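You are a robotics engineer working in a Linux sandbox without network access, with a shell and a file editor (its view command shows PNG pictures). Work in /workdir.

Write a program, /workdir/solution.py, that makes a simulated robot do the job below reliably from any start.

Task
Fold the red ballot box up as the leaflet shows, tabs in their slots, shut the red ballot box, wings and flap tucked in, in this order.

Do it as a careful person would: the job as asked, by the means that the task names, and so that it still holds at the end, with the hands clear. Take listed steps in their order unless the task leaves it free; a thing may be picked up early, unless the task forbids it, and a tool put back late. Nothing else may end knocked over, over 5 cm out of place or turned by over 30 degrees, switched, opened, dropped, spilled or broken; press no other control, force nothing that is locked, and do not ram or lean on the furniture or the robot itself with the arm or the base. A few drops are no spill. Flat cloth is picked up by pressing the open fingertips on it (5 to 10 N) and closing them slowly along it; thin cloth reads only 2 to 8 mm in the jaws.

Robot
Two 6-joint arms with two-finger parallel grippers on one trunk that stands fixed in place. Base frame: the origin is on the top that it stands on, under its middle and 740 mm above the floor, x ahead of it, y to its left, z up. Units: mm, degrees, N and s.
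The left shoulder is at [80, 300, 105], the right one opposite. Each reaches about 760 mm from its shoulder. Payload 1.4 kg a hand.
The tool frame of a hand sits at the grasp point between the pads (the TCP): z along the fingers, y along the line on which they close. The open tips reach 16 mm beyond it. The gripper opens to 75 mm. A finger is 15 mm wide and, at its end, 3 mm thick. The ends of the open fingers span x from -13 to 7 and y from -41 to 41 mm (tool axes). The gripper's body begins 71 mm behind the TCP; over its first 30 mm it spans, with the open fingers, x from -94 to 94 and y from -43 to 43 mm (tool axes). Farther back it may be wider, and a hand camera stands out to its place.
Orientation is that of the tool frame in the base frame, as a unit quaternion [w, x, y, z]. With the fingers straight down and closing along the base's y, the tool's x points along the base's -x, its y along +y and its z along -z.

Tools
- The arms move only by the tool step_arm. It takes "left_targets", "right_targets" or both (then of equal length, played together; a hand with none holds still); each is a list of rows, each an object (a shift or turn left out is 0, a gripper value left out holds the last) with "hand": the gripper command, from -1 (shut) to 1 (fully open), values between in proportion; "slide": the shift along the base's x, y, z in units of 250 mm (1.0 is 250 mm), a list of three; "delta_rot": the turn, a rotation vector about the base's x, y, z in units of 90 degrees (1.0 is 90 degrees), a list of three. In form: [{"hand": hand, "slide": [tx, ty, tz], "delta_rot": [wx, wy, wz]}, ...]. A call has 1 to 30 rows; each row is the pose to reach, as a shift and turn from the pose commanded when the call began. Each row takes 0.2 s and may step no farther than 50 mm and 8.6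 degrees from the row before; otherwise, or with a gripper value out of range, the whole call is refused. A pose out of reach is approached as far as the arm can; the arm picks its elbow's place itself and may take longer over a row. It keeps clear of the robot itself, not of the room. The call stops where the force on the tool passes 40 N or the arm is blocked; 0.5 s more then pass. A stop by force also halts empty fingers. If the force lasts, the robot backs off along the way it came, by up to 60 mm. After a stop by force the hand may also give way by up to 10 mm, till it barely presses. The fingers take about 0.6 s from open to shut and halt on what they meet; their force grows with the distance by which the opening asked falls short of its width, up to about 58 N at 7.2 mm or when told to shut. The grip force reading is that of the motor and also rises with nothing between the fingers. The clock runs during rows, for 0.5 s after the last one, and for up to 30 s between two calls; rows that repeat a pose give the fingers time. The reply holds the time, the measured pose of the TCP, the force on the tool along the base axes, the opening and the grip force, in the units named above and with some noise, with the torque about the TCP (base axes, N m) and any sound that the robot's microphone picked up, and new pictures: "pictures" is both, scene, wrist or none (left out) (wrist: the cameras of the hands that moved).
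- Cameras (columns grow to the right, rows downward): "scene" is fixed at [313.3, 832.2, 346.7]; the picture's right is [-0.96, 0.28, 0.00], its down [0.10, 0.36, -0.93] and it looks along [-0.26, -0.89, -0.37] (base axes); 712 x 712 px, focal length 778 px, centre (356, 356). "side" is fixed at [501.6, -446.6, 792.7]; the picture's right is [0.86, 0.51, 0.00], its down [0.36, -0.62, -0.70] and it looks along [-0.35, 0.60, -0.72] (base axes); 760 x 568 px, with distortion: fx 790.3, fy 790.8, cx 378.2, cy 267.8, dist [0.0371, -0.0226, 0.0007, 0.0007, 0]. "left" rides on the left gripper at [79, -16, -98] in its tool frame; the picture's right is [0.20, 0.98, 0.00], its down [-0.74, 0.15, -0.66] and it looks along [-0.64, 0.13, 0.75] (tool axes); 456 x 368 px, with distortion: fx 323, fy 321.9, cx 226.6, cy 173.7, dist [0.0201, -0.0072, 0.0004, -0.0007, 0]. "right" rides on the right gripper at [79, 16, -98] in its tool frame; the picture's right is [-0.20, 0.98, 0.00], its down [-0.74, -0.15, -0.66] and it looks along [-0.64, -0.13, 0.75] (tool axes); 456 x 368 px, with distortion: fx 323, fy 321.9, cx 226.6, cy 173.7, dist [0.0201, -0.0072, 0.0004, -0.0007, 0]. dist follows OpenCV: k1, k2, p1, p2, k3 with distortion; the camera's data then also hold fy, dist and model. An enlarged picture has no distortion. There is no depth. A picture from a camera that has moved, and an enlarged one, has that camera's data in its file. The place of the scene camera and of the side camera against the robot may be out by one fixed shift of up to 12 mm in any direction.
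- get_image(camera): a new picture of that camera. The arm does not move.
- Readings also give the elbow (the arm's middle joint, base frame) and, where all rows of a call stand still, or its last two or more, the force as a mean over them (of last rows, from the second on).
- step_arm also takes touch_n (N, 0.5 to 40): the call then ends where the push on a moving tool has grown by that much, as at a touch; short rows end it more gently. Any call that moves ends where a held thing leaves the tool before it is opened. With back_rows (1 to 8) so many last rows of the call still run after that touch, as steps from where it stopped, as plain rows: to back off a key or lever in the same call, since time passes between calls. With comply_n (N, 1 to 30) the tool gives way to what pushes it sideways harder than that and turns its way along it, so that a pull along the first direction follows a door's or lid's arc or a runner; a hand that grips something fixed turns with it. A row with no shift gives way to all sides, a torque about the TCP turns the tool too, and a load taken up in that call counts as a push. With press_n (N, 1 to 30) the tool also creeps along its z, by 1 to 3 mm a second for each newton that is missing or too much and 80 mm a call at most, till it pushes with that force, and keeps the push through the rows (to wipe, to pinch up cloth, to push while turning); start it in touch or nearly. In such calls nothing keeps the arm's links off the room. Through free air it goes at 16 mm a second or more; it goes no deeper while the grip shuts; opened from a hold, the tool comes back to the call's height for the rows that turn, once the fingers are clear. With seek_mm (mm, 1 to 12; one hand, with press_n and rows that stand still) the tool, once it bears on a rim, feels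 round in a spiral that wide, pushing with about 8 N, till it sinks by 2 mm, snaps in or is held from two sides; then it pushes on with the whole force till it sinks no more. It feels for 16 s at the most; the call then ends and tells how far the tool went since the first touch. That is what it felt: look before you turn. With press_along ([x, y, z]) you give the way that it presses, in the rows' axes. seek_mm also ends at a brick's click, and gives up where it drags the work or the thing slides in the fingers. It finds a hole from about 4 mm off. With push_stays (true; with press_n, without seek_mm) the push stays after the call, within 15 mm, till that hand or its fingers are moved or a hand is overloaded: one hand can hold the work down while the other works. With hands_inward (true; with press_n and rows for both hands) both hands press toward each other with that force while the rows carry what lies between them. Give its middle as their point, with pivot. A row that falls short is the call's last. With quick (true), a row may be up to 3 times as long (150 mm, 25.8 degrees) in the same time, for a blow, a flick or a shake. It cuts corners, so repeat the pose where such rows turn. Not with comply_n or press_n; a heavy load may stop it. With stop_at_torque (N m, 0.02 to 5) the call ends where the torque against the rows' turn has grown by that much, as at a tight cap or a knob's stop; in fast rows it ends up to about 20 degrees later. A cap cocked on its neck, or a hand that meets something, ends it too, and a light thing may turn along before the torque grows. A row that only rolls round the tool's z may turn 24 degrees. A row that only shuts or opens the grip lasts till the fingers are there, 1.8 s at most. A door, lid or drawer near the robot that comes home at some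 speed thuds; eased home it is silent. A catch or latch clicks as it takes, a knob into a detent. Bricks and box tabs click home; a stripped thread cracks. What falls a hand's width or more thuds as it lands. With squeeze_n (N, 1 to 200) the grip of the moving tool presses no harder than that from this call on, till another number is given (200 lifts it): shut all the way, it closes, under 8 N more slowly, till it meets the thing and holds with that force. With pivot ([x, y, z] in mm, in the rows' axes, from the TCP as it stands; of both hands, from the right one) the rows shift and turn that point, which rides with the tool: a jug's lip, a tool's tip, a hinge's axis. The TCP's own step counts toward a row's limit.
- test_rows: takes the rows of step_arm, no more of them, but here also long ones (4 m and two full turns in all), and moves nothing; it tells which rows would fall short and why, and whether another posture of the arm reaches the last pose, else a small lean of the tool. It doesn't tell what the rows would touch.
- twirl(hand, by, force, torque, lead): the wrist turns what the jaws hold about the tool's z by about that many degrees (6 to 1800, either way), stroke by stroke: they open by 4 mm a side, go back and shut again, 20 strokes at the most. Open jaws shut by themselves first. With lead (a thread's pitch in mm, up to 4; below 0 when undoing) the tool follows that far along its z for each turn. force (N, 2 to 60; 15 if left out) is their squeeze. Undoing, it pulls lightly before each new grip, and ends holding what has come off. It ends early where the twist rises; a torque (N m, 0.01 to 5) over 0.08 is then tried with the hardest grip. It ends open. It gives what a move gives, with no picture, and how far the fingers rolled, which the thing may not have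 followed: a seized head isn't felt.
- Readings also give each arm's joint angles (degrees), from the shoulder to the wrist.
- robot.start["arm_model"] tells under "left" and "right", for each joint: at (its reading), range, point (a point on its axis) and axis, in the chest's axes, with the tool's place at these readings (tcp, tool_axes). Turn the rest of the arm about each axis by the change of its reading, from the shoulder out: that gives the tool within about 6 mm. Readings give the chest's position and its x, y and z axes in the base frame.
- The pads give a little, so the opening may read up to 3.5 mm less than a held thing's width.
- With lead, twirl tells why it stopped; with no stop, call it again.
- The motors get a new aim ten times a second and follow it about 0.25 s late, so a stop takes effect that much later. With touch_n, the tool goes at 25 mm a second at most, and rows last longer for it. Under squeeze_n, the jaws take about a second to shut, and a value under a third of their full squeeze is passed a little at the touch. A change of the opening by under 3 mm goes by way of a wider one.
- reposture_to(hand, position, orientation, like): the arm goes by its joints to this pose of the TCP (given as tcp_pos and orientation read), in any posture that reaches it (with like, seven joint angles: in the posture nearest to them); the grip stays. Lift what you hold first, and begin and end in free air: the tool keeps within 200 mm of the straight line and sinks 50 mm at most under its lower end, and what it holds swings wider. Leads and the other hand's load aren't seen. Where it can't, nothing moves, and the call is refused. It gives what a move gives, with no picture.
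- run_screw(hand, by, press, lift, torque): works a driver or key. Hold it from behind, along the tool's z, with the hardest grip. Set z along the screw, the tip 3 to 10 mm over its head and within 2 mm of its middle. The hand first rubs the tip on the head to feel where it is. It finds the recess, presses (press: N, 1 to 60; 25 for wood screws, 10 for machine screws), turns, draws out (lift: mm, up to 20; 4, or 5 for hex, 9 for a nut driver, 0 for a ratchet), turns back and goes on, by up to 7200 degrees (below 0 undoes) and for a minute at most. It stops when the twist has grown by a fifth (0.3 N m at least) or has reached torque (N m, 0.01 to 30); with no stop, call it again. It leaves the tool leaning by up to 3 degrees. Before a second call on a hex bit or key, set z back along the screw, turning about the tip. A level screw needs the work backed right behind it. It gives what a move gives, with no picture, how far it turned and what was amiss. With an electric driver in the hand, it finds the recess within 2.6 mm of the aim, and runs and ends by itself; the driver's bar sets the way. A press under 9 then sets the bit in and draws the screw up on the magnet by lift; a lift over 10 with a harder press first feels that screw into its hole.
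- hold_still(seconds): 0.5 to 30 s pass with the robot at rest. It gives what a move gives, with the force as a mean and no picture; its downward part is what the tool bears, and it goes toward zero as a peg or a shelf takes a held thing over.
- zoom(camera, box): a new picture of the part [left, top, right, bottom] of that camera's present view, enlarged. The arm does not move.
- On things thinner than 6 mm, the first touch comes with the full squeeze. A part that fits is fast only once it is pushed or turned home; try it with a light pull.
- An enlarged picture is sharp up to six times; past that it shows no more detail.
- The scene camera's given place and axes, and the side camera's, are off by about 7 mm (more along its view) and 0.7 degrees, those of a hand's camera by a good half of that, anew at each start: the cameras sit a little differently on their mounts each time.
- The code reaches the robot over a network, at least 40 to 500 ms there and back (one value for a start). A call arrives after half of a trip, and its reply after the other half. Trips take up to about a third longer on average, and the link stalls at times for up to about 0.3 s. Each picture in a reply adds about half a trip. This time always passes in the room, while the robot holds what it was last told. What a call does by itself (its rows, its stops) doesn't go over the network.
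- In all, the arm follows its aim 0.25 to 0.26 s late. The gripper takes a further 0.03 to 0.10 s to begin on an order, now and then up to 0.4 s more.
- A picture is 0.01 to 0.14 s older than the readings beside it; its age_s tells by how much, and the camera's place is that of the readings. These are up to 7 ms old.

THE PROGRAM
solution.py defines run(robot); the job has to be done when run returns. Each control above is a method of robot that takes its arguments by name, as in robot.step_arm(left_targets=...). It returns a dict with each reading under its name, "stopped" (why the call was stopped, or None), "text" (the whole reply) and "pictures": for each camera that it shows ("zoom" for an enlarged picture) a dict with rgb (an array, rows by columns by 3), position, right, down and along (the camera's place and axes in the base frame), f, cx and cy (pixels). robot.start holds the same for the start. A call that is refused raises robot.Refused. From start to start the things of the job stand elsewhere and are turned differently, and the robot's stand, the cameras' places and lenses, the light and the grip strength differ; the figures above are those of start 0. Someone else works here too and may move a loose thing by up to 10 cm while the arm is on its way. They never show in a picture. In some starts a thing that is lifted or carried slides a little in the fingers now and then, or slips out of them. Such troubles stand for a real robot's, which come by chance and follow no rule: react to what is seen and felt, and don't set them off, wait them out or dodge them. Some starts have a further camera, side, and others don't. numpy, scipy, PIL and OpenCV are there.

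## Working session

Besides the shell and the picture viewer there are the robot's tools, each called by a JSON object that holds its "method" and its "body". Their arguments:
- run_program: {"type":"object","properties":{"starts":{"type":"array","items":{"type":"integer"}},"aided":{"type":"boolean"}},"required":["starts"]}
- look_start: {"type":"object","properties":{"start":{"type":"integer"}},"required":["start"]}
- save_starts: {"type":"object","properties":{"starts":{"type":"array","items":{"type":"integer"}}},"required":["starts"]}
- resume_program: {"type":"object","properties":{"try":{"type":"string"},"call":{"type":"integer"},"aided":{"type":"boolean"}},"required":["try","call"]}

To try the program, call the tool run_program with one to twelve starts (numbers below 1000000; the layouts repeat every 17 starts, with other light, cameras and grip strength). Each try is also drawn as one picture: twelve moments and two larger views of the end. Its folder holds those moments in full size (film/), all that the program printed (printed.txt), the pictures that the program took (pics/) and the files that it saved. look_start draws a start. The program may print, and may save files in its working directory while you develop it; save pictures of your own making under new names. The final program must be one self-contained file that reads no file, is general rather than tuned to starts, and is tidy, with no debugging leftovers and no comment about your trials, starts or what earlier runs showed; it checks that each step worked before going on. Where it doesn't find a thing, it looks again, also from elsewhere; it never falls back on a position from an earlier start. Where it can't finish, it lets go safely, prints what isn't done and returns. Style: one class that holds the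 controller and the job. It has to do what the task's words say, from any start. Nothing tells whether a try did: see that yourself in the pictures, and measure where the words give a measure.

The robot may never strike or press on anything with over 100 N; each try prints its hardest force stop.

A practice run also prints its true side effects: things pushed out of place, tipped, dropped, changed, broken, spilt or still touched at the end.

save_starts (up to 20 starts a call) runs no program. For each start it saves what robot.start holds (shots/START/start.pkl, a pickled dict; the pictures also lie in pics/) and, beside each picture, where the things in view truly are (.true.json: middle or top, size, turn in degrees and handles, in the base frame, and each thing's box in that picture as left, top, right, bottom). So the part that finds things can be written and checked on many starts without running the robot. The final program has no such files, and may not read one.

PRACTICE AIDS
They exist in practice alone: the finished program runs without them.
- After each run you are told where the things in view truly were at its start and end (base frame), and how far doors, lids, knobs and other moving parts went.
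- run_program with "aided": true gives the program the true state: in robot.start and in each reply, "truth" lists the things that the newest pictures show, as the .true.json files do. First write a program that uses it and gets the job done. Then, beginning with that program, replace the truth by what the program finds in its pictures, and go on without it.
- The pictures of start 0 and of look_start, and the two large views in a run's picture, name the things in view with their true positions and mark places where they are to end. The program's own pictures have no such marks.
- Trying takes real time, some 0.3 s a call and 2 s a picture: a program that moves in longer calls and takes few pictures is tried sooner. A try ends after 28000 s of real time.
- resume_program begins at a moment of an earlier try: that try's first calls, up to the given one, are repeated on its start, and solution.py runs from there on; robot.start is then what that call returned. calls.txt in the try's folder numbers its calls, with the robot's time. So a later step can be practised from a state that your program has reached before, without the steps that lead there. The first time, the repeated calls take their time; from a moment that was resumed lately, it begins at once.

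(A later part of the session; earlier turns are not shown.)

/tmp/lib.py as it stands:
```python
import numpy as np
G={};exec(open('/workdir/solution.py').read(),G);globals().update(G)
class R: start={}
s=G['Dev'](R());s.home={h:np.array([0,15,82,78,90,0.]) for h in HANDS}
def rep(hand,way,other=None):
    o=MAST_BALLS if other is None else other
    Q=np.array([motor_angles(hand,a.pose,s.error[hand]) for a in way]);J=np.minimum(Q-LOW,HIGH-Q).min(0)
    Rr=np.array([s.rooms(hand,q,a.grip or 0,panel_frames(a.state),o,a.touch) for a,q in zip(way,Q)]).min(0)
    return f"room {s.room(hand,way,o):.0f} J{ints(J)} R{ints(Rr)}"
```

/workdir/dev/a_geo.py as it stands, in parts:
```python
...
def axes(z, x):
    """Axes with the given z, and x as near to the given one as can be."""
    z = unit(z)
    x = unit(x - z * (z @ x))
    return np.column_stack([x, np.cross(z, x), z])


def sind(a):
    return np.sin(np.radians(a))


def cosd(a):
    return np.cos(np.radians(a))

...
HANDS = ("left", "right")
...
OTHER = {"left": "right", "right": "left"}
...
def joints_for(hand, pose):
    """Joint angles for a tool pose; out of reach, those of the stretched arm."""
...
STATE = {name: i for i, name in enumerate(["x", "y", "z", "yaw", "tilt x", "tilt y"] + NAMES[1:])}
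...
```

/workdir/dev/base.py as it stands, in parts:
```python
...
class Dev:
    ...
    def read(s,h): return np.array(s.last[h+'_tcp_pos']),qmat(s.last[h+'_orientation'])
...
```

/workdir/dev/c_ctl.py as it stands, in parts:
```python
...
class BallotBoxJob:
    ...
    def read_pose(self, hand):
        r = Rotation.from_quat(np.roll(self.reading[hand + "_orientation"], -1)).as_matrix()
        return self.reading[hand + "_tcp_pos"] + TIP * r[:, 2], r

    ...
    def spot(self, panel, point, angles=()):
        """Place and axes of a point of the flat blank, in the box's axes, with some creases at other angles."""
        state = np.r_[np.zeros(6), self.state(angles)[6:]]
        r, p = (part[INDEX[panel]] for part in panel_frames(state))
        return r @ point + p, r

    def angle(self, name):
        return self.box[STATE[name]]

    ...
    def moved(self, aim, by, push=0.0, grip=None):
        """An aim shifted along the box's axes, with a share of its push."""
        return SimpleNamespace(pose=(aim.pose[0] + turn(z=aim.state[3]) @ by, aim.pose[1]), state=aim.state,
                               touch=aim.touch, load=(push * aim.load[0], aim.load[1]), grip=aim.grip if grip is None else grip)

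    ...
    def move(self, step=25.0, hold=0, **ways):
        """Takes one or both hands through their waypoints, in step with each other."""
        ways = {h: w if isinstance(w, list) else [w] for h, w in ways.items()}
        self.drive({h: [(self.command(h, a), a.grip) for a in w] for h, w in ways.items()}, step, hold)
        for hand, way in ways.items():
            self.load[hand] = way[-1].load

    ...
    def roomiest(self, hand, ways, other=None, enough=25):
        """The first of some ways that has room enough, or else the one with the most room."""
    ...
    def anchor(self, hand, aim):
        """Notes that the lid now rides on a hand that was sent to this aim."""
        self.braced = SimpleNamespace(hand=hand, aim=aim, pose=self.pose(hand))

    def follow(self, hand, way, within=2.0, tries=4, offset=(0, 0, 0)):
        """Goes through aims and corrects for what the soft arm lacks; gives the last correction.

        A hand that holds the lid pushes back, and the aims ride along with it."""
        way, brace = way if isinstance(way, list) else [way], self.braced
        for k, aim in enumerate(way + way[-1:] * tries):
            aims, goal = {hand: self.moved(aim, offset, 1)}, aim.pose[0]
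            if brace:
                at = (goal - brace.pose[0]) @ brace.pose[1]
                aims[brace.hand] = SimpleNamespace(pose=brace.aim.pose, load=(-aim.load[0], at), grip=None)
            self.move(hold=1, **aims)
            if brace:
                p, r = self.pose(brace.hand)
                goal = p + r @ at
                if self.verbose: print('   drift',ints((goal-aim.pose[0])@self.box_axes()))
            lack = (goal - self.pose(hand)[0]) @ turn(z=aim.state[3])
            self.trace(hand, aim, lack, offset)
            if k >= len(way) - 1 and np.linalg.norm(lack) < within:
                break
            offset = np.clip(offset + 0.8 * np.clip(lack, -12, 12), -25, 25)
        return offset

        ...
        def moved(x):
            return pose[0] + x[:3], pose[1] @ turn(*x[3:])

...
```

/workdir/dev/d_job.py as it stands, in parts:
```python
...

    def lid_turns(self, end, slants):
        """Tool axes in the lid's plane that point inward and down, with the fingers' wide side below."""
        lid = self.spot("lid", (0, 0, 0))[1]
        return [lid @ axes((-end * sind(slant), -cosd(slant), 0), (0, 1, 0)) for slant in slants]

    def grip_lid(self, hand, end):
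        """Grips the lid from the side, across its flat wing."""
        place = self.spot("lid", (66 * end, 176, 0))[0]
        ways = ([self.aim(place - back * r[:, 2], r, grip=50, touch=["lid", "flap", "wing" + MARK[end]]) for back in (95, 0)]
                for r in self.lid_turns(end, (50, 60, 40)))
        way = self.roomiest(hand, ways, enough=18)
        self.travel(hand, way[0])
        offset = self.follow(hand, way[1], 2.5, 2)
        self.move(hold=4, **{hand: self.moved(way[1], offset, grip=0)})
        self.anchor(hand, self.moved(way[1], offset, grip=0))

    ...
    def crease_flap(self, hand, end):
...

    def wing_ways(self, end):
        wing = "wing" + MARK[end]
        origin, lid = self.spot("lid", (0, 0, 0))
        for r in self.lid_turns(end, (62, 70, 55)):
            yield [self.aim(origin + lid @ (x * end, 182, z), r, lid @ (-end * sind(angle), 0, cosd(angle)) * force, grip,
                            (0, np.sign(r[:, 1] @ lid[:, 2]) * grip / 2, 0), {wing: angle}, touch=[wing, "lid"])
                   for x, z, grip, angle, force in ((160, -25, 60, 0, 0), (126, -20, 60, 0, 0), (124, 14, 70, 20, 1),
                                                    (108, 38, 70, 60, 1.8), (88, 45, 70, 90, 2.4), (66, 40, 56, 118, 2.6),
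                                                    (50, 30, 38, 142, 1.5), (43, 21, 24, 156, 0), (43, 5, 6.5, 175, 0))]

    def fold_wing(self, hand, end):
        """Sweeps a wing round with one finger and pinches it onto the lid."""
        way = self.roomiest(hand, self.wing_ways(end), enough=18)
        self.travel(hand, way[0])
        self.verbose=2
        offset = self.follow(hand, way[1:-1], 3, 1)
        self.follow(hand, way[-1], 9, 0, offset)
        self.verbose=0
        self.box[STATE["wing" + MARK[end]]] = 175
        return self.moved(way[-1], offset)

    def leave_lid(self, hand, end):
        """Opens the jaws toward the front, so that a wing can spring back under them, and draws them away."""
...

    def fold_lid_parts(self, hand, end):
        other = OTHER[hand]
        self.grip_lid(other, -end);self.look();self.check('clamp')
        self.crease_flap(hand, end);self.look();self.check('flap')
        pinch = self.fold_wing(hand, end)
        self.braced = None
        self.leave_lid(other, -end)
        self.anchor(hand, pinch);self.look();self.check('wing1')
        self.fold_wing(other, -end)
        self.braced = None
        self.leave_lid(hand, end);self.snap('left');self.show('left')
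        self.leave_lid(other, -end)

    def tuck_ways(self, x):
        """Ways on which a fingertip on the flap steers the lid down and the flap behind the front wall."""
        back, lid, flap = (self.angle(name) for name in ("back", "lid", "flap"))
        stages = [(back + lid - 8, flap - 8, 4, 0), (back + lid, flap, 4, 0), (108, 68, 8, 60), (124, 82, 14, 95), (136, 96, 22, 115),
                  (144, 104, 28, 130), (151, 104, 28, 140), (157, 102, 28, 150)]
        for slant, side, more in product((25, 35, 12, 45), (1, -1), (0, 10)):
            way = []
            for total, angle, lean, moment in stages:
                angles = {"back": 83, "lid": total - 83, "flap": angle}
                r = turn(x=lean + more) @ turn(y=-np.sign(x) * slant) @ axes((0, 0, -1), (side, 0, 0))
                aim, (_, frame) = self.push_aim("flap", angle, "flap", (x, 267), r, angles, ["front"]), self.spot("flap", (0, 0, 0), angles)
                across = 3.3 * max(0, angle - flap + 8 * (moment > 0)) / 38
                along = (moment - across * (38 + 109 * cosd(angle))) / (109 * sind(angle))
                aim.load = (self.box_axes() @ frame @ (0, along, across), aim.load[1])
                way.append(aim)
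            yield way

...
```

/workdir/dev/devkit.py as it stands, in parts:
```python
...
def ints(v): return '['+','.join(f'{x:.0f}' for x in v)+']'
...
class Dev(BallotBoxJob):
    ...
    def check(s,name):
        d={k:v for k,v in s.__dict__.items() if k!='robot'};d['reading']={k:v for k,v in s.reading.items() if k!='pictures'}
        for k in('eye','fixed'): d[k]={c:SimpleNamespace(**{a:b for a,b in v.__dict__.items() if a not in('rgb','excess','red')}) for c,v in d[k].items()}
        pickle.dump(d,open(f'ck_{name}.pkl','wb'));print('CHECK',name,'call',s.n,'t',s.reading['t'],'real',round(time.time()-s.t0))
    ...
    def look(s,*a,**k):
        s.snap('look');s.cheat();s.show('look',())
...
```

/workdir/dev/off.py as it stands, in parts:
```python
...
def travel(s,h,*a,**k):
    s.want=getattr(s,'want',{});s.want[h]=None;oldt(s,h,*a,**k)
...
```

```bash
cd /workdir && python3 - <<'E'
p='/workdir/dev/d_job.py';s=open(p).read()
s=s.replace("-cosd(slant), 0), (0, 1, 0)) for slant in slants]","-cosd(slant), 0), (0, -1, 0)) for slant in slants]").replace("with the fingers' wide side below","with the fingers' wide side above")
s=s.replace("""((160, -25, 60, 0, 0), (126, -20, 60, 0, 0), (124, 14, 70, 20, 1),
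                                                    (108, 38, 70, 60, 1.8), (88, 45, 70, 90, 2.4), (66, 40, 56, 118, 2.6),
                                                    (50, 30, 38, 142, 1.5), (43, 21, 24, 156, 0), (43, 5, 6.5, 175, 0))]""",
"""((150, -25, 56, 0, 0), (120, -18, 56, 0, 0), (119, 14, 56, 20, 1),
                                                    (106, 32, 56, 58, 2), (88, 37, 56, 90, 2.8), (71, 34, 48, 116, 3),
                                                    (59, 25, 34, 138, 2), (54, 17, 21, 154, 0), (54, 4.5, 6, 175, 0))]""").replace("(x * end, 182, z)","(x * end, 161, z)")
open(p,'w').write(s)
E
./mk 044_start11 roll2; cat > /tmp/s4.py <<'E'
exec(open('/tmp/lib.py').read())
s.box[STATE['flap']]=60
for g in ((238,0,-90),(210,0,-90),(238,0,-95)):
  for L in (5,11):
    s.box[[0,1,3]]=g;s.box[STATE['lid']]=L;print(g,L)
    for sd in(-1,):
      for sl in (56,62,68,74):
        s.lid_turns=lambda end,slants:[s.spot("lid", (0, 0, 0))[1] @ axes((-end * sind(sl), -cosd(sl), 0), (0, sd, 0))]
        print(' ',sd,sl,rep('right',next(s.wing_ways(1))),rep('left',next(s.wing_ways(-1))))
E
python3 /tmp/s4.py
```

```text
/workdir/runs/044_start11/ck_roll2.pkl call 367
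(238, 0, -90) 5
  -1 56 room 2 J[148,76,47,27,29,34] R[135,227,192,86,2] room 3 J[147,80,50,26,32,38] R[154,232,196,87,3]
  -1 62 room 4 J[147,75,43,26,23,29] R[137,226,192,71,4] room 4 J[150,79,45,26,26,34] R[156,231,196,71,4]
  -1 68 room 5 J[145,75,38,24,17,23] R[134,225,193,55,5] room 5 J[148,79,40,25,20,29] R[154,231,197,55,5]
  -1 74 room 11 J[143,75,32,19,11,13] R[131,224,194,40,11] room 11 J[146,79,35,21,14,22] R[150,230,198,40,11]
(238, 0, -90) 11
  -1 56 room 3 J[146,71,42,33,29,34] R[131,225,191,84,3] room 2 J[145,75,44,33,32,39] R[150,229,195,84,2]
  -1 62 room 4 J[147,70,38,32,23,29] R[130,223,192,68,4] room 4 J[148,74,40,32,26,34] R[149,229,196,69,4]
  -1 68 room 5 J[145,70,33,29,17,22] R[127,221,193,53,5] room 5 J[148,75,36,31,19,29] R[146,228,197,53,5]
  -1 74 room 11 J[143,71,28,23,11,12] R[125,221,194,38,11] room 11 J[146,76,31,26,13,21] R[144,227,197,38,11]
(210, 0, -90) 5
  -1 56 room 2 J[145,69,42,28,29,34] R[108,208,191,86,2] room 2 J[144,73,44,28,32,39] R[127,208,195,86,2]
  -1 62 room 4 J[147,68,37,27,23,29] R[110,207,192,70,4] room 4 J[147,73,39,27,26,35] R[129,207,196,71,4]
  -1 68 room 5 J[145,68,32,24,17,22] R[109,207,192,55,5] room 5 J[148,72,34,26,20,29] R[128,207,196,55,5]
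  -1 74 room 11 J[142,67,27,18,11,12] R[105,207,193,40,11] room 11 J[146,72,29,21,14,21] R[125,207,197,40,11]
(210, 0, -90) 11
  -1 56 room 3 J[143,63,37,33,29,34] R[104,203,190,84,3] room 3 J[142,68,39,33,32,39] R[123,203,194,84,3]
  -1 62 room 4 J[146,63,33,32,23,29] R[105,203,191,68,4] room 4 J[145,67,35,33,26,35] R[124,203,195,68,4]
  -1 68 room 5 J[145,63,28,28,17,22] R[101,203,192,53,5] room 5 J[148,67,30,31,19,29] R[121,203,196,53,5]
  -1 74 room 11 J[142,63,23,22,11,11] R[99,203,193,38,11] room 11 J[145,68,25,26,13,20] R[118,203,197,38,11]
(238, 0, -95) 5
  -1 56 room 3 J[147,70,42,33,29,39] R[113,224,191,86,3] room 3 J[147,86,55,20,32,32] R[175,233,196,87,3]
  -1 62 room 4 J[146,69,37,33,23,35] R[115,222,192,71,4] room 4 J[150,85,51,19,26,27] R[175,233,197,71,4]
  -1 68 room 5 J[143,68,32,32,17,30] R[117,219,193,55,5] room 6 J[150,85,47,16,19,21] R[172,234,197,56,6]
  -1 74 room 11 J[141,68,27,28,11,23] R[113,216,194,40,11] room 11 J[148,86,42,9,13,12] R[166,234,198,41,11]
(238, 0, -95) 11
  -1 56 room 2 J[145,65,38,38,30,40] R[109,222,191,84,2] room 3 J[146,80,49,26,32,32] R[170,232,195,84,3]
  -1 62 room 4 J[146,64,33,38,23,36] R[113,218,191,68,4] room 4 J[149,80,46,25,25,27] R[166,232,196,69,4]
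  -1 68 room 5 J[143,63,28,37,17,30] R[109,215,192,53,5] room 5 J[150,81,42,21,19,20] R[164,232,197,53,5]
  -1 74 room 11 J[140,64,23,33,11,22] R[107,214,193,38,11] room 11 J[148,82,37,14,13,10] R[163,232,198,38,11]
```

```bash
cd /workdir && python3 - <<'E'
p='/workdir/dev/d_job.py';s=open(p).read()
s=s.replace("def wing_ways(self, end):","def wing_ways(self, end, slants):").replace("for r in self.lid_turns(end, (62, 70, 55)):","for r in self.lid_turns(end, slants):")
s=s.replace("{wing: angle}, touch=[wing, \"lid\"])","{wing: angle}, touch=[wing, \"lid\", \"flap\"])")
s=s.replace("def fold_wing(self, hand, end):","def fold_wing(self, hand, end, slants):").replace("self.wing_ways(end), enough","self.wing_ways(end, slants), enough")
s=s.replace('''        """Grips the lid from the side, across its flat wing."""
''','''        """Grips the lid from the side, across its flat wing, and sets it upright."""
        self.box[STATE["lid"]] = 90 - self.angle("back")
''').replace("(66 * end, 176, 0)","(60 * end, 172, 0)").replace("grip=50, touch=[\"lid\", \"flap\"","grip=64, touch=[\"lid\", \"flap\"")
a=s.index("    def fold_lid_parts(");b=s.index("    def tuck_ways(")
s=s[:a]+'''    def fold_lid_parts(self, hand, end):
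        other = OTHER[hand]
        self.grip_lid(other, -end);self.look();self.check('clamp')
        pinch = self.fold_wing(hand, end, (50, 60))
        self.braced = None
        self.leave_lid(other, -end)
        self.anchor(hand, pinch);self.look();self.check('wing1')
        pinch = self.fold_wing(other, -end, (74,))
        self.braced = None
        self.leave_lid(hand, end)
        self.anchor(other, pinch);self.look();self.check('wing2')
        self.crease_flap(hand, end)
        self.braced = None
        self.travel(hand, self.home[hand])
        self.leave_lid(other, -end)

'''+s[b:]
open(p,'w').write(s)
E
./mk 044_start11 roll2 && time python3 dev/off.py | grep -v drift
```

```text
/workdir/runs/044_start11/ck_roll2.pkl call 367
 plan left [47,167,232,297,114,8] z [77,0,-64] x [-64,0,-77] q [27,-4,116,42,46,-49] 0.0sTraceback (most recent call last):
  File "/workdir/dev/off.py", line 27, in <module>
    G['run'](R())
    ~~~~~~~~^^^^^
  File "<string>", line 1513, in run
  File "<string>", line 1351, in fold_lid_parts
  File "<string>", line 1330, in fold_wing
  File "<string>", line 1474, in roomiest
  File "<string>", line 750, in roomiest
Unfinished: the right hand has no room to work

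real	0m0.903s
user	0m1.034s
sys	0m0.041s
```

```bash
cd /workdir && python3 - <<'E'
p='/workdir/dev/d_job.py';s=open(p).read()
s=s.replace("def wing_ways(self, end, slants):","def wing_ways(self, end):").replace("for r in self.lid_turns(end, slants):\n            yield","for r in self.lid_turns(end):\n            yield")
s=s.replace("def fold_wing(self, hand, end, slants):","def fold_wing(self, hand, end):").replace("self.wing_ways(end, slants), enough","self.wing_ways(end), enough")
s=s.replace("def lid_turns(self, end, slants):","def lid_turns(self, end):").replace("(0, -1, 0)) for slant in slants]","(0, -1, 0)) for slant in (70, 74, 66)]")
s=s.replace("self.lid_turns(end, (50, 60, 40))","self.lid_turns(end)").replace("(hand, end, (50, 60))","(hand, end)").replace("(other, -end, (74,))","(other, -end)")
s=s.replace("{wing: angle}, touch=[wing, \"lid\", \"flap\"])","{wing: angle}, touch=[wing, \"lid\"])").replace("(60 * end, 172, 0)","(64 * end, 165, 0)")
open(p,'w').write(s)
E
./mk 044_start11 roll2 && time python3 dev/off.py | grep -v drift
```

```text
/workdir/runs/044_start11/ck_roll2.pkl call 367
 plan left [49,153,233,319,65,6] z [91,0,-41] x [-41,0,-91] q [19,-7,131,23,30,-47] 0.0s
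 plan right [33,131,224,111,40,11] z [-96,0,-28] x [28,0,-96] q [17,-11,142,1,20,-40] 0.1s
 plan left [41,150,230,102,40,11] z [96,0,-28] x [-28,0,-96] q [18,-6,139,2,24,-37] 0.1s
 plan right [28,147,217,87,204,38] z [-50,0,-87] x [87,0,-50] q [48,1,94,64,69,-37] 0.0s
 plan left [51,142,51,51,102,27] z [42,56,-71] x [-91,26,-33] q [83,2,123,24,124,-22] 0.1s
 plan right [107,95,197,49,87,14] z [-62,-20,-76] x [0,-97,26] q [18,7,128,47,68,20] 0.0sTraceback (most recent call last):
  File "/workdir/dev/off.py", line 27, in <module>
    G['run'](R())
    ~~~~~~~~^^^^^
  File "<string>", line 1517, in run
  File "<string>", line 1392, in tuck_flap
TypeError: unsupported operand type(s) for -: 'tuple' and 'tuple'

real	0m1.923s
user	0m1.990s
sys	0m0.099s
```

```bash
cd /workdir && python3 - <<'E'
p='/workdir/dev/d_job.py';s=open(p).read()
s=s.replace("(64 * end, 165, 0)","(70 * end, 168, 0)")
open(p,'w').write(s)
p='/workdir/dev/c_ctl.py';s=open(p).read()
s=s.replace("tries=4, offset=(0, 0, 0)):","tries=4, offset=np.zeros(3)):")
open(p,'w').write(s)
E
./mk 044_start11 roll2 && time python3 dev/off.py | grep -v drift
```

```text
/workdir/runs/044_start11/ck_roll2.pkl call 367
 plan left [38,151,232,324,68,12] z [91,0,-41] x [-41,0,-91] q [18,-7,130,26,29,-49] 0.0s
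 plan right [33,131,224,117,40,11] z [-96,0,-28] x [28,0,-96] q [17,-11,142,1,20,-40] 0.1s
 plan left [41,150,230,102,40,11] z [96,0,-28] x [-28,0,-96] q [18,-6,139,2,24,-37] 0.1s
 plan right [28,147,217,87,204,38] z [-50,0,-87] x [87,0,-50] q [48,1,94,64,69,-37] 0.0s
 plan left [51,142,51,51,102,27] z [42,56,-71] x [-91,26,-33] q [83,2,123,24,124,-22] 0.1s
 plan right [107,95,197,49,87,14] z [-62,-20,-76] x [0,-97,26] q [18,7,128,47,68,20] 0.0s
 plan left [45,122,113,24,105,40] z [0,34,-94] x [-100,0,0] q [73,19,96,62,108,-16] 0.0s
real	0m2.104s
user	0m2.218s
sys	0m0.068s
```

{"method": "resume_program", "body": {"try": "044_start11", "call": 367, "aided": true}}

```text
start 11: the program ran to its end; ended at 758 s after 85 calls; force stops 0; side effects: none; picture: runs/045_start11/film.png
truly, at the start (base frame, mm): red ballot box middle [186.0, 17.0, 2.0], turned 80.0 degrees; red ballot box right inner wall middle [223.0, 212.0, 2.0], turned to 0.0 degrees (shut 90.0, open 0.0); red ballot box right front ear middle [293.0, 119.0, 2.0], turned to -0.0 degrees (shut 90.0, open 0.0); red ballot box right wall top middle [216.0, 179.0, 2.0], turned to 0.0 degrees (shut 90.0, open 0.0); red ballot box left front ear middle [250.0, -117.0, 2.0], turned to -0.0 degrees (shut 90.0, open 0.0); red ballot box right outer wall middle [210.0, 144.0, 2.0], turned to -0.0 degrees (shut 90.0, open 0.0); red ballot box left inner wall middle [150.0, -179.0, 2.0], turned to 0.0 degrees (shut 90.0, open 0.0); red ballot box left wall top middle [157.0, -146.0, 2.0], turned to 0.0 degrees (shut 90.0, open 0.0); red ballot box left outer wall middle [163.0, -111.0, 2.0], turned to -0.0 degrees (shut 90.0, open 0.0); red ballot box right back ear middle [123.0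, 150.0, 2.0], turned to -0.0 degrees (shut 90.0, open 0.0); red ballot box front wall middle [273.0, 1.0, 2.0], turned to 0.0 degrees (shut 90.0, open 0.0); red ballot box left back ear middle [80.0, -86.0, 2.0], turned to 0.0 degrees (shut 90.0, open 0.0); red ballot box right lid wing middle [34.0, 157.0, 2.0], turned to 0.0 degrees (shut 90.0, open 0.0); red ballot box back wall middle [100.0, 32.0, 2.0], turned to -0.0 degrees (shut 90.0, open 0.0)
truly, at the end (base frame, mm): red ballot box middle [129.0, -26.0, 2.0], turned -87.0 degrees; red ballot box right lid wing middle [169.0, -106.0, 120.0], turned to 103.2 degrees (shut 90.0, open 0.0); red ballot box left lid wing middle [179.0, 86.0, 120.0], turned to 10.6 degrees (shut 90.0, open 0.0); red ballot box right back ear middle [166.0, -119.0, 32.0], turned to 89.5 degrees (shut 90.0, open 0.0); red ballot box right wall top middle [134.0, -121.0, 65.0], turned to 80.8 degrees (shut 90.0, open 0.0); red ballot box right outer wall middle [134.0, -124.0, 33.0], turned to 89.6 degrees (shut 90.0, open 0.0); red ballot box right inner wall middle [133.0, -117.0, 35.0], turned to 98.4 degrees (shut 90.0, open 0.0); red ballot box tuck flap middle [188.0, -23.0, 202.0], turned to 1.3 degrees (shut 90.0, open 0.0); red ballot box lid middle [188.0, -23.0, 120.0], turned to 1.2 degrees (shut 90.0, open 0.0); red ballot box left back ear middle [157.0, 71.0, 32.0], turned to 89.5 degrees (shut 90.0, open 0.0); red ballot box left wall top middle [125.0, 69.0, 65.0], turned to 85.4 degrees (shut 90.0, open 0.0); red ballot box back wall middle [187.0, -23.0, 33.0], turned to 88.3 degrees (shut 90.0, open 0.0); red ballot box left outer wall middle [125.0, 73.0, 33.0], turned to 89.6 degrees (shut 90.0, open 0.0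); red ballot box left inner wall middle [125.0, 66.0, 34.0], turned to 94.0 degrees (shut 90.0, open 0.0); red ballot box front wall middle [73.0, -28.0, 33.0], turned to 89.6 degrees (shut 90.0, open 0.0)
truly, parts that move: red ballot box right inner wall turns from 90 (shut) to 0 (open) degrees: 0 at the start, 0 to 111 on the way, 98.4 at the end; red ballot box right front ear turns from 90 (shut) to 0 (open) degrees: -0 at the start, -0 to 89.5 on the way, 89.5 at the end; red ballot box right wall top turns from 90 (shut) to 0 (open) degrees: 0 at the start, 0 to 83.6 on the way, 80.8 at the end; red ballot box left front ear turns from 90 (shut) to 0 (open) degrees: -0 at the start, -0 to 89.5 on the way, 89.5 at the end; red ballot box right outer wall turns from 90 (shut) to 0 (open) degrees: -0 at the start, -0 to 90.4 on the way, 89.6 at the end; red ballot box left inner wall turns from 90 (shut) to 0 (open) degrees: 0 at the start, 0 to 94 on the way, 94 at the end; red ballot box left wall top turns from 90 (shut) to 0 (open) degrees: 0 at the start, 0 to 85.4 on the way, 85.4 at the end; red ballot box left outer wall turns from 90 (shut) to 0 (open) degrees: -0 at the start, -0 to 89.6 on the way, 89.6 at the end
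 drift [-2,-24,12]
 lack[2,-23,4]off[4,-14,9]#413 L[-92,53,114]f[-8,2,0]g56 [210,-2,8] -83/4 F=90 B=85 fe+=90? be+=90 o+=90 t+=81 i+=98 w+=172 fe-=90? be-=90 o-=90 t-=85 i-=94 w-=20
   drift [-3,-35,17]
 lack[-4,-27,0]off[6,-23,12]#415 L[-70,45,123]f[-6,4,2]g48 [199,2,12] -82/5 F=90 B=85 L=-2 fe+=90? be+=90 o+=90 t+=81 i+=98 w+=172 fe-=90? be-=90 o-=90 t-=85 i-=94 w-=27
   drift [-4,-32,16]
 lack[1,-25,-2]off[3,-25,12]#417 L[-64,48,123]f[-6,4,1]g33 [201,3,12] -83/5 F=90 B=85 fe+=90? be+=90 o+=90 t+=81 i+=98 w+=172 fe-=90? be-=90 o-=90 t-=85 i-=94 w-=20
   drift [-3,-31,10]
 lack[2,-18,-3]off[4,-25,11]#419 L[-59,44,119]f[-6,4,1]g21 [200,1,9] -83/4 F=90 B=85 fe+=90? be+=90 o+=90 t+=81 i+=98 w+=172 fe-=90? be-=90 o-=90 t-=85 i-=94 w-=14
   drift [-3,-31,10]
 lack[-0,-20,-3]off[5,-25,9]#421 L[-56,45,119]f[-5,3,2]g21 [200,1,9] -83/4 F=90 B=85 fe+=90? be+=90 o+=90 t+=81 i+=98 w+=172 fe-=90? be-=90 o-=90 t-=85 i-=94 w-=12
   drift [-2,-26,5]
 lack[-0,-10,-3]off[5,-25,6]#423 L[-56,45,113]f[-5,2,1]g6 [203,1,6] -85/2 F=90 B=85 L=2 fe+=90? be+=90 o+=90 t+=81 i+=98 w+=172 fe-=90? be-=90 o-=90 t-=85 i-=94 w-=14
LIMIT 425 right [-9,7,129,99,12,-142]
look#427  [200,-10,2] -72/0 F=90 B=85 fe+=90? be+=90 o+=90 t+=81 i+=98 w+=104 fe-=90 be-=90 o-=90 t-=85 i-=94 w-=11
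CHECK wing2 call 427 t 716.3 real 205
   drift [2,7,-4]
 lack[17,7,-11]off[0,0,0]#430 R[0,68,225]f[-1,2,1]g0 [190,-18,2] -71/0 
   drift [2,7,3]
 lack[5,8,8]off[10,6,-9]#432 R[12,46,206]f[-0,2,2]g0 [184,-22,2] -73/0 F=90 B=87 L=8 P=2 fe+=90? be+=90 o+=90 t+=81 i+=98 w+=103 fe-=90 be-=90 o-=90 t-=85 i-=94 w-=11
   drift [0,2,9]
 lack[-3,-7,10]off[14,13,-3]#434 R[18,43,197]f[-1,1,2]g0 [177,-25,2] -75/0 F=90 B=87 L=7 P=2 fe+=90? be+=90 o+=90 t+=81 i+=98 w+=103 fe-=90? be-=90 o-=90 t-=85 i-=94 w-=11
   drift [-2,-4,16]
 lack[-6,-18,6]off[11,7,5]#436 R[19,40,192]f[-0,2,2]g0 [177,-25,2] -75/0 F=90 B=87 L=9 P=2 fe+=90? be+=90 o+=90 t+=81 i+=98 w+=103 fe-=90? be-=90 o-=90 t-=85 i-=94 w-=11
   drift [-3,-10,17]
 lack[-4,-22,-0]off[7,-3,10]#438 R[15,38,186]f[0,2,3]g0 [176,-25,2] -76/0 F=90 B=88 L=10 P=3 fe+=90? be+=90 o+=90 t+=81 i+=98 w+=103 fe-=90? be-=90 o-=90 t-=85 i-=94 w-=11
   drift [-3,-10,17]
 lack[-0,-11,2]off[4,-12,10]#440 R[12,26,184]f[-1,0,1]g0 [129,-26,2] -87/0 F=90 B=88 fe+=90? be+=90 o+=90 t+=81 i+=98 w+=103 fe-=90? be-=90 o-=90 t-=85 i-=94 w-=11
   drift [-3,-10,17]
 lack[1,-2,2]off[4,-21,12]#442 R[11,18,184]f[1,0,0]g0 [129,-26,2] -87/0 
look#452  [129,-26,2] -87/0 
CHECK wings call 452 t 756.4 real 265
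```

```bash
cd /workdir && head -48 runs/045_start11/printed.txt | sed -e 's/fe+=90?* be+=90?* o+=90?* t+=81?* i+=98?*//; s/fe-=90?* be-=90?* o-=90?* t-=85?* i-=94?*//' | cut -c1-150; ./v 5 400 'v(38|39|40|41|42).*side' 
```

```text
look#376  [236,-3,2] -90/0 F=90 B=85 L=-4  
CHECK free call 376 t 650.1 real 36
look#381  [237,-3,2] -90/0 F=90 B=85 L=5  
CHECK clamp call 381 t 659.8 real 53
   drift [0,-0,-0]
 lack[17,-13,-19]off[0,0,0]#384 R[103,121,124]f[0,2,0]g56 [237,-3,2] -90/0 F=90 B=85 L=5  
   drift [1,-3,2]
 lack[9,-7,-7]off[10,-10,-10]#386 R[111,80,115]f[0,2,0]g56 [232,-3,2] -92/0 F=90 B=85 L=5  w+=14 
   drift [1,-7,1]
 lack[-1,-15,-7]off[17,-15,-16]#388 R[108,66,114]f[3,4,2]g56 [228,-2,2] -93/0 F=90 B=85 L=5  w+=31 
   drift [1,-12,1]
 lack[3,-8,-3]off[16,-25,-21]#390 R[86,50,109]f[4,1,2]g56 [225,-3,2] -93/0 F=90 B=85 L=4  w+=97 
   drift [1,-11,0]
 lack[1,-3,-2]off[19,-25,-24]#392 R[71,45,108]f[1,-1,0]g48 [225,-4,2] -92/0 F=90 B=85 L=4  w+=124 
   drift [0,-8,0]
 lack[-1,3,3]off[19,-25,-25]#394 R[60,43,103]f[2,-2,0]g34 [228,-4,2] -91/0 F=90 B=85 L=3  w+=139 
   drift [-0,-6,1]
 lack[-2,5,5]off[19,-22,-23]#396 R[56,44,102]f[2,-0,1]g21 [229,-3,2] -91/0 F=90 B=85 L=4  w+=150 
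   drift [-0,-6,1]
 lack[-1,5,5]off[17,-18,-19]#398 R[55,45,102]f[1,-2,-1]g21 [229,-3,2] -91/0 
   drift [-1,-5,1]
 lack[-0,4,4]off[16,-14,-15]#400 R[54,52,103]f[2,-2,0]g7 [230,-2,2] -91/0 F=90 B=85 L=4  w+=172 
look#404  [232,-1,2] -92/0 F=90 B=85 L=3  w+=172 
CHECK wing1 call 404 t 688.4 real 132
   drift [0,0,1]
 lack[3,-0,2]off[0,0,0]#407 L[-123,110,103]f[-1,1,-0]g56 [233,0,2] -92/1 
   drift [-1,-2,5]
 lack[1,-5,4]off[2,-0,2]#409 L[-121,80,106]f[-4,3,1]g56 [233,0,4] -90/2 F=90 B=85 L=2  w+=172  w-=14
   drift [-2,-14,9]
 lack[1,-18,4]off[3,-4,5]#411 L[-109,63,110]f[-5,4,0]g56 [221,-1,6] -86/3 F=90 B=85  w+=172  w-=18
   drift [-2,-24,12]
 lack[2,-23,4]off[4,-14,9]#413 L[-92,53,114]f[-8,2,0]g56 [210,-2,8] -83/4 F=90 B=85  w+=172  w-=20
   drift [-3,-35,17]
 lack[-4,-27,0]off[6,-23,12]#415 L[-70,45,123]f[-6,4,2]g48 [199,2,12] -82/5 F=90 B=85 L=-2  w+=172  w-=27
   drift [-4,-32,16]
 lack[1,-25,-2]off[3,-25,12]#417 L[-64,48,123]f[-6,4,1]g33 [201,3,12] -83/5 F=90 B=85  w+=172  w-=20
   drift [-3,-31,10]
 lack[2,-18,-3]off[4,-25,11]#419 L[-59,44,119]f[-6,4,1]g21 [200,1,9] -83/4 F=90 B=85  w+=172  w-=14
   drift [-3,-31,10]
 lack[-0,-20,-3]off[5,-25,9]#421 L[-56,45,119]f[-5,3,2]g21 [200,1,9] -83/4 F=90 B=85  w+=172  w-=12
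   drift [-2,-26,5]
 lack[-0,-10,-3]off[5,-25,6]#423 L[-56,45,113]f[-5,2,1]g6 [203,1,6] -85/2 F=90 B=85 L=2  w+=172  w-=14
LIMIT 425 right [-9,7,129,99,12,-142]
look#427  [200,-10,2] -72/0 F=90 B=85  w+=104  w-=11
CHECK wing2 call 427 t 716.3 real 205
   drift [2,7,-4]
 lack[17,7,-11]off[0,0,0]#430 R[0,68,225]f[-1,2,1]g0 [190,-18,2] -71/0 
   drift [2,7,3]
/workdir/runs/045_start11 21
```

View /workdir/pics/m.png

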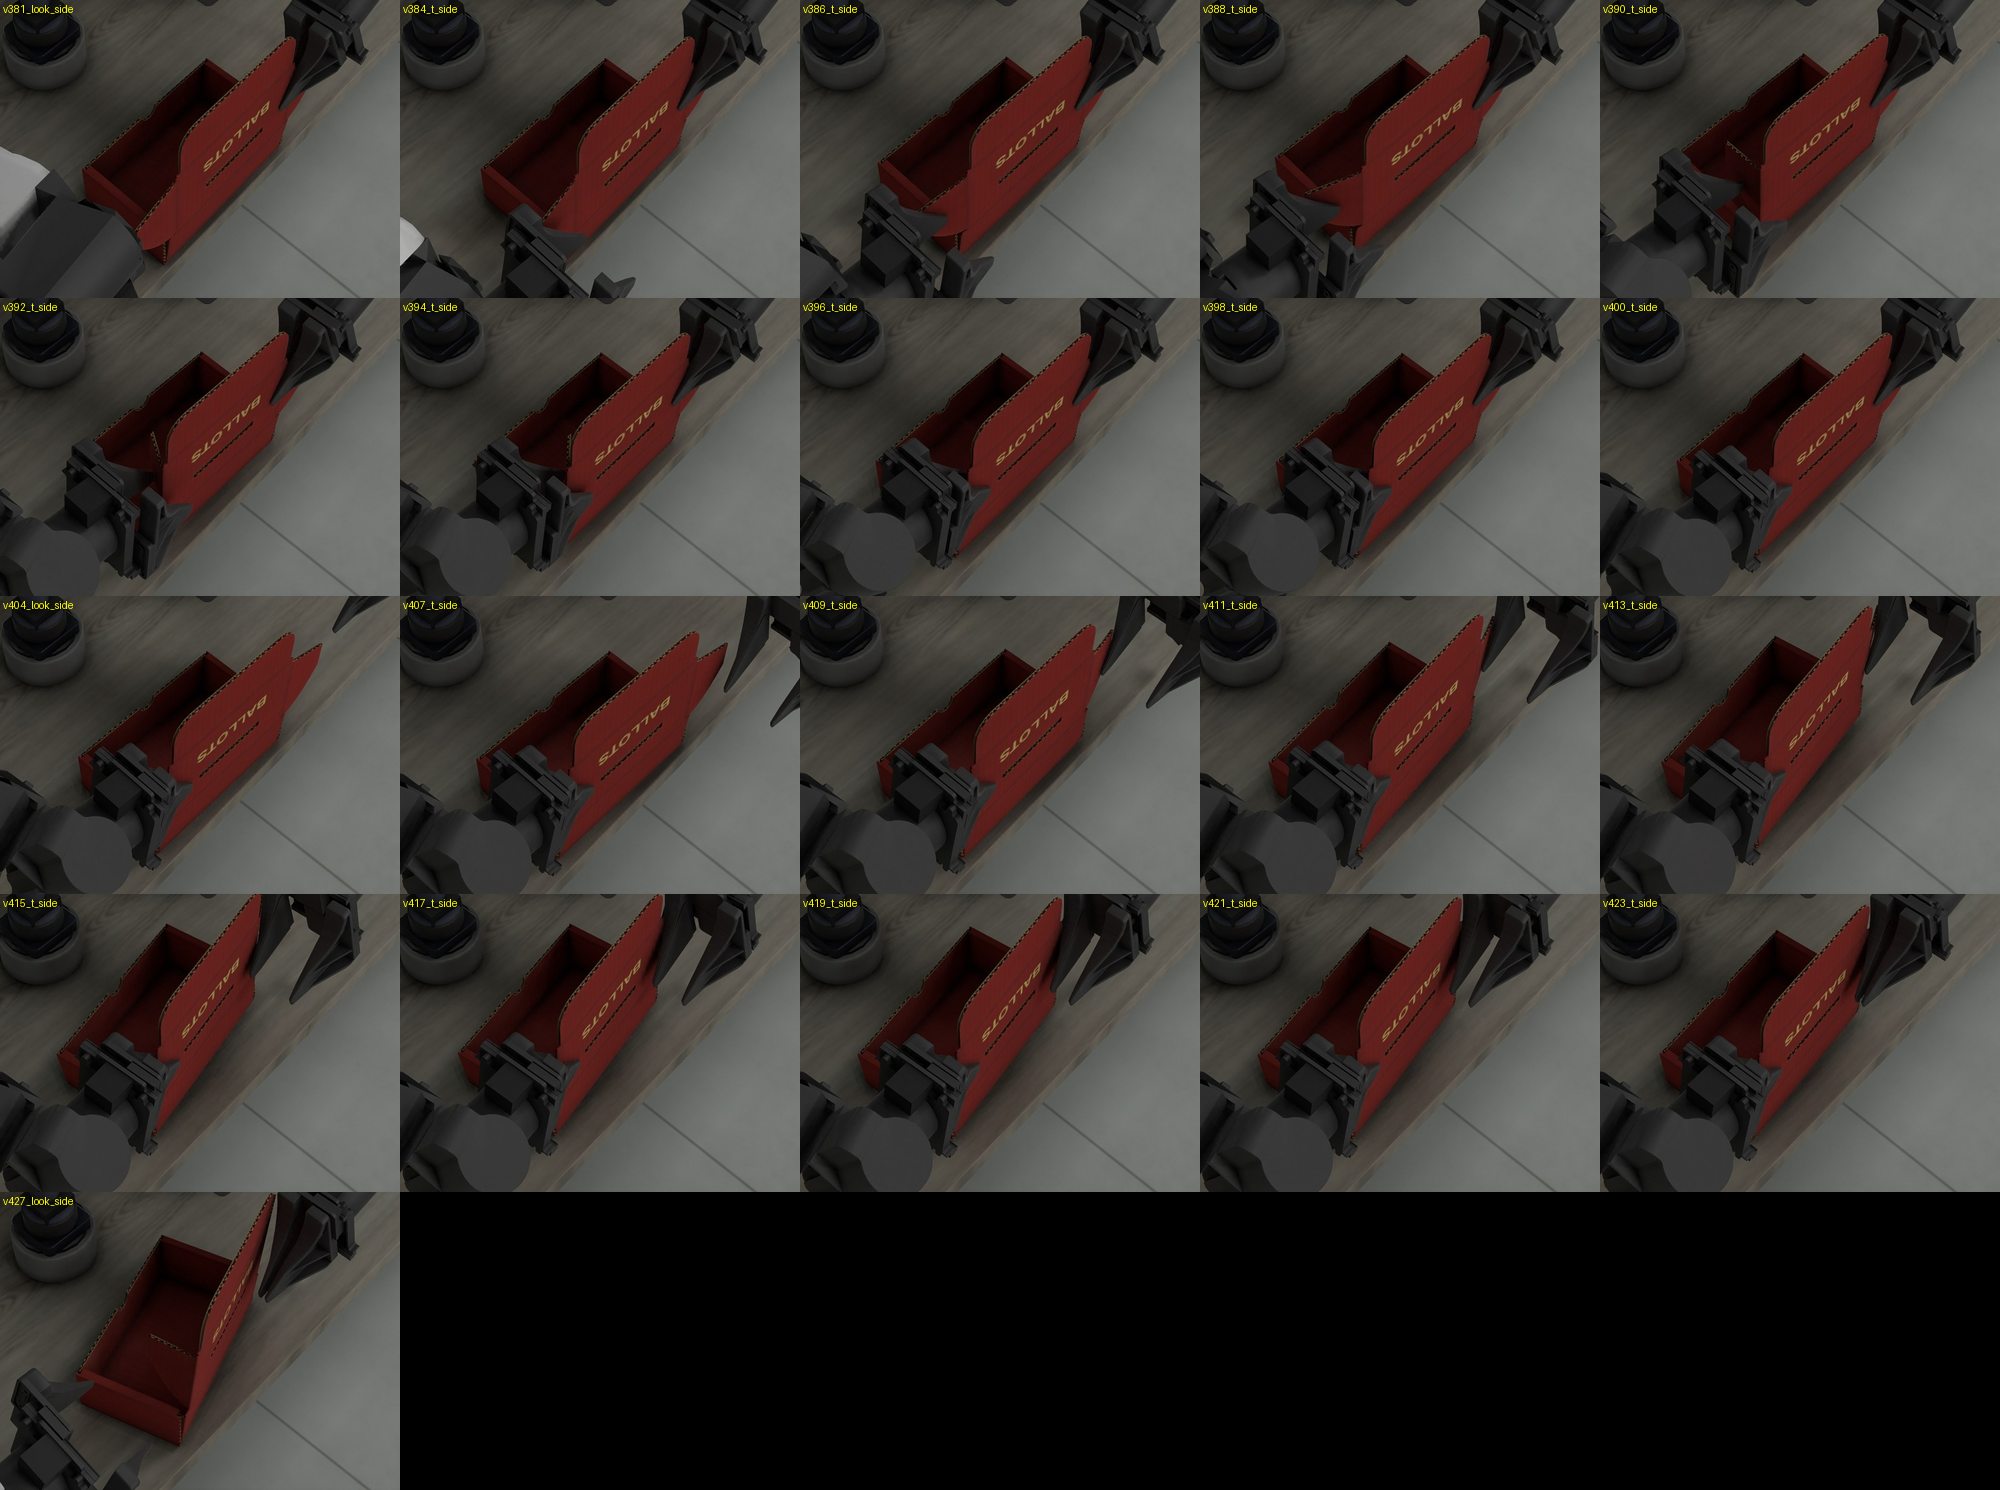

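```bash
cd /workdir
cat > dev/exp.py <<'E'
def run(robot):
    s=Dev(robot)
    def call(control,**a):
        r=Dev.call(s,control,**a);print([l for l in r['text'].split('\n') if 'times;' in l or 'joints allow' in l],[ints(s.sent[h][0]-s.read_pose(h)[0]) for h in HANDS],ints(joints_for('right',s.sent['right'])),r['right_joint angles']);return r
    s.call=call
    print([ints(s.sent[h][0]-s.read_pose(h)[0]) for h in HANDS])
    way=s.roomiest('right',s.wing_ways(1),enough=18)
    s.travel('right',way[0]);s.move(hold=3,right=way[0]);s.move(hold=3,right=s.moved(way[0],(0,10,0)))
E
./mk 045_start11 clamp
```

```text
/workdir/runs/045_start11/ck_clamp.pkl call 381
```

{"method": "resume_program", "body": {"try": "045_start11", "call": 381}}

```text
start 11: the program ran to its end; ended at 669 s after 3 calls; force stops 0; side effects: ballot box lid is still touched; ballot box left dust is still touched; picture: runs/046_start11/film.png
truly, at the start (base frame, mm): red ballot box middle [186.0, 17.0, 2.0], turned 80.0 degrees; red ballot box right inner wall middle [223.0, 212.0, 2.0], turned to 0.0 degrees (shut 90.0, open 0.0); red ballot box right front ear middle [293.0, 119.0, 2.0], turned to -0.0 degrees (shut 90.0, open 0.0); red ballot box right wall top middle [216.0, 179.0, 2.0], turned to 0.0 degrees (shut 90.0, open 0.0); red ballot box left front ear middle [250.0, -117.0, 2.0], turned to -0.0 degrees (shut 90.0, open 0.0); red ballot box right outer wall middle [210.0, 144.0, 2.0], turned to -0.0 degrees (shut 90.0, open 0.0); red ballot box left inner wall middle [150.0, -179.0, 2.0], turned to 0.0 degrees (shut 90.0, open 0.0); red ballot box left wall top middle [157.0, -146.0, 2.0], turned to 0.0 degrees (shut 90.0, open 0.0); red ballot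 box left outer wall middle [163.0, -111.0, 2.0], turned to -0.0 degrees (shut 90.0, open 0.0); red ballot box right back ear middle [123.0, 150.0, 2.0], turned to -0.0 degrees (shut 90.0, open 0.0); red ballot box front wall middle [273.0, 1.0, 2.0], turned to 0.0 degrees (shut 90.0, open 0.0); red ballot box left back ear middle [80.0, -86.0, 2.0], turned to 0.0 degrees (shut 90.0, open 0.0); red ballot box right lid wing middle [34.0, 157.0, 2.0], turned to 0.0 degrees (shut 90.0, open 0.0); red ballot box back wall middle [100.0, 32.0, 2.0], turned to -0.0 degrees (shut 90.0, open 0.0)
truly, at the end (base frame, mm): red ballot box middle [237.0, -3.0, 2.0], turned -90.0 degrees; red ballot box left lid wing middle [298.0, 107.0, 120.0], turned to 1.0 degrees (shut 90.0, open 0.0); red ballot box right lid wing middle [299.0, -114.0, 120.0], turned to -0.9 degrees (shut 90.0, open 0.0); red ballot box left wall top middle [236.0, 92.0, 65.0], turned to 85.3 degrees (shut 90.0, open 0.0); red ballot box lid middle [299.0, -3.0, 120.0], turned to 5.1 degrees (shut 90.0, open 0.0); red ballot box left back ear middle [271.0, 92.0, 34.0], turned to 89.5 degrees (shut 90.0, open 0.0); red ballot box left inner wall middle [236.0, 88.0, 34.0], turned to 94.0 degrees (shut 90.0, open 0.0); red ballot box left outer wall middle [236.0, 95.0, 33.0], turned to 89.6 degrees (shut 90.0, open 0.0); red ballot box tuck flap middle [298.0, -3.0, 202.0], turned to 0.5 degrees (shut 90.0, open 0.0); red ballot box back wall middle [296.0, -3.0, 33.0], turned to 84.9 degrees (shut 90.0, open 0.0); red ballot box right back ear middle [271.0, -98.0, 34.0], turned to 89.5 degrees (shut 90.0, open 0.0); red ballot box right wall top middle [237.0, -99.0, 65.0], turned to 80.8 degrees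 (shut 90.0, open 0.0); red ballot box right outer wall middle [237.0, -102.0, 33.0], turned to 89.6 degrees (shut 90.0, open 0.0); red ballot box front wall middle [180.0, -3.0, 33.0], turned to 89.7 degrees (shut 90.0, open 0.0); red ballot box right inner wall middle [237.0, -95.0, 35.0], turned to 98.4 degrees (shut 90.0, open 0.0)
truly, parts that move: red ballot box right inner wall turns from 90 (shut) to 0 (open) degrees: 0 at the start, 0 to 98.4 on the way, 98.4 at the end; red ballot box right front ear turns from 90 (shut) to 0 (open) degrees: -0 at the start, -0 to -0 on the way, -0 at the end; red ballot box right wall top turns from 90 (shut) to 0 (open) degrees: 0 at the start, 0 to 80.8 on the way, 80.8 at the end; red ballot box left front ear turns from 90 (shut) to 0 (open) degrees: -0 at the start, -0 to -0 on the way, -0 at the end; red ballot box right outer wall turns from 90 (shut) to 0 (open) degrees: -0 at the start, -0 to 89.6 on the way, 89.6 at the end; red ballot box left inner wall turns from 90 (shut) to 0 (open) degrees: 0 at the start, 0 to 94 on the way, 94 at the end; red ballot box left wall top turns from 90 (shut) to 0 (open) degrees: 0 at the start, 0 to 85.3 on the way, 85.3 at the end; red ballot box left outer wall turns from 90 (shut) to 0 (open) degrees: -0 at the start, -0 to 89.6 on the way, 89.6 at the end
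['[2,-1,0]', '[-7,-16,-17]']
["right joints allow a turn about the tool's z of: [230.0, -20.0]"] ['[2,-1,1]', '[-8,-17,-16]'] [-5,13,113,69,13,-105] [-2.7, 12.3, 0.0, 112.5, 63.7, 8.4, -99.0]
["right joints allow a turn about the tool's z of: [230.0, -20.0]"] ['[2,-1,1]', '[-8,-17,-16]'] [-5,13,113,69,13,-105] [-2.7, 12.2, 0.0, 112.5, 63.7, 8.5, -99.0]
["right joints allow a turn about the tool's z of: [230.0, -20.0]"] ['[2,-1,1]', '[-7,-17,-16]'] [-5,15,110,69,13,-104] [-2.6, 13.4, 0.0, 111.0, 62.7, 8.4, -97.9]
```

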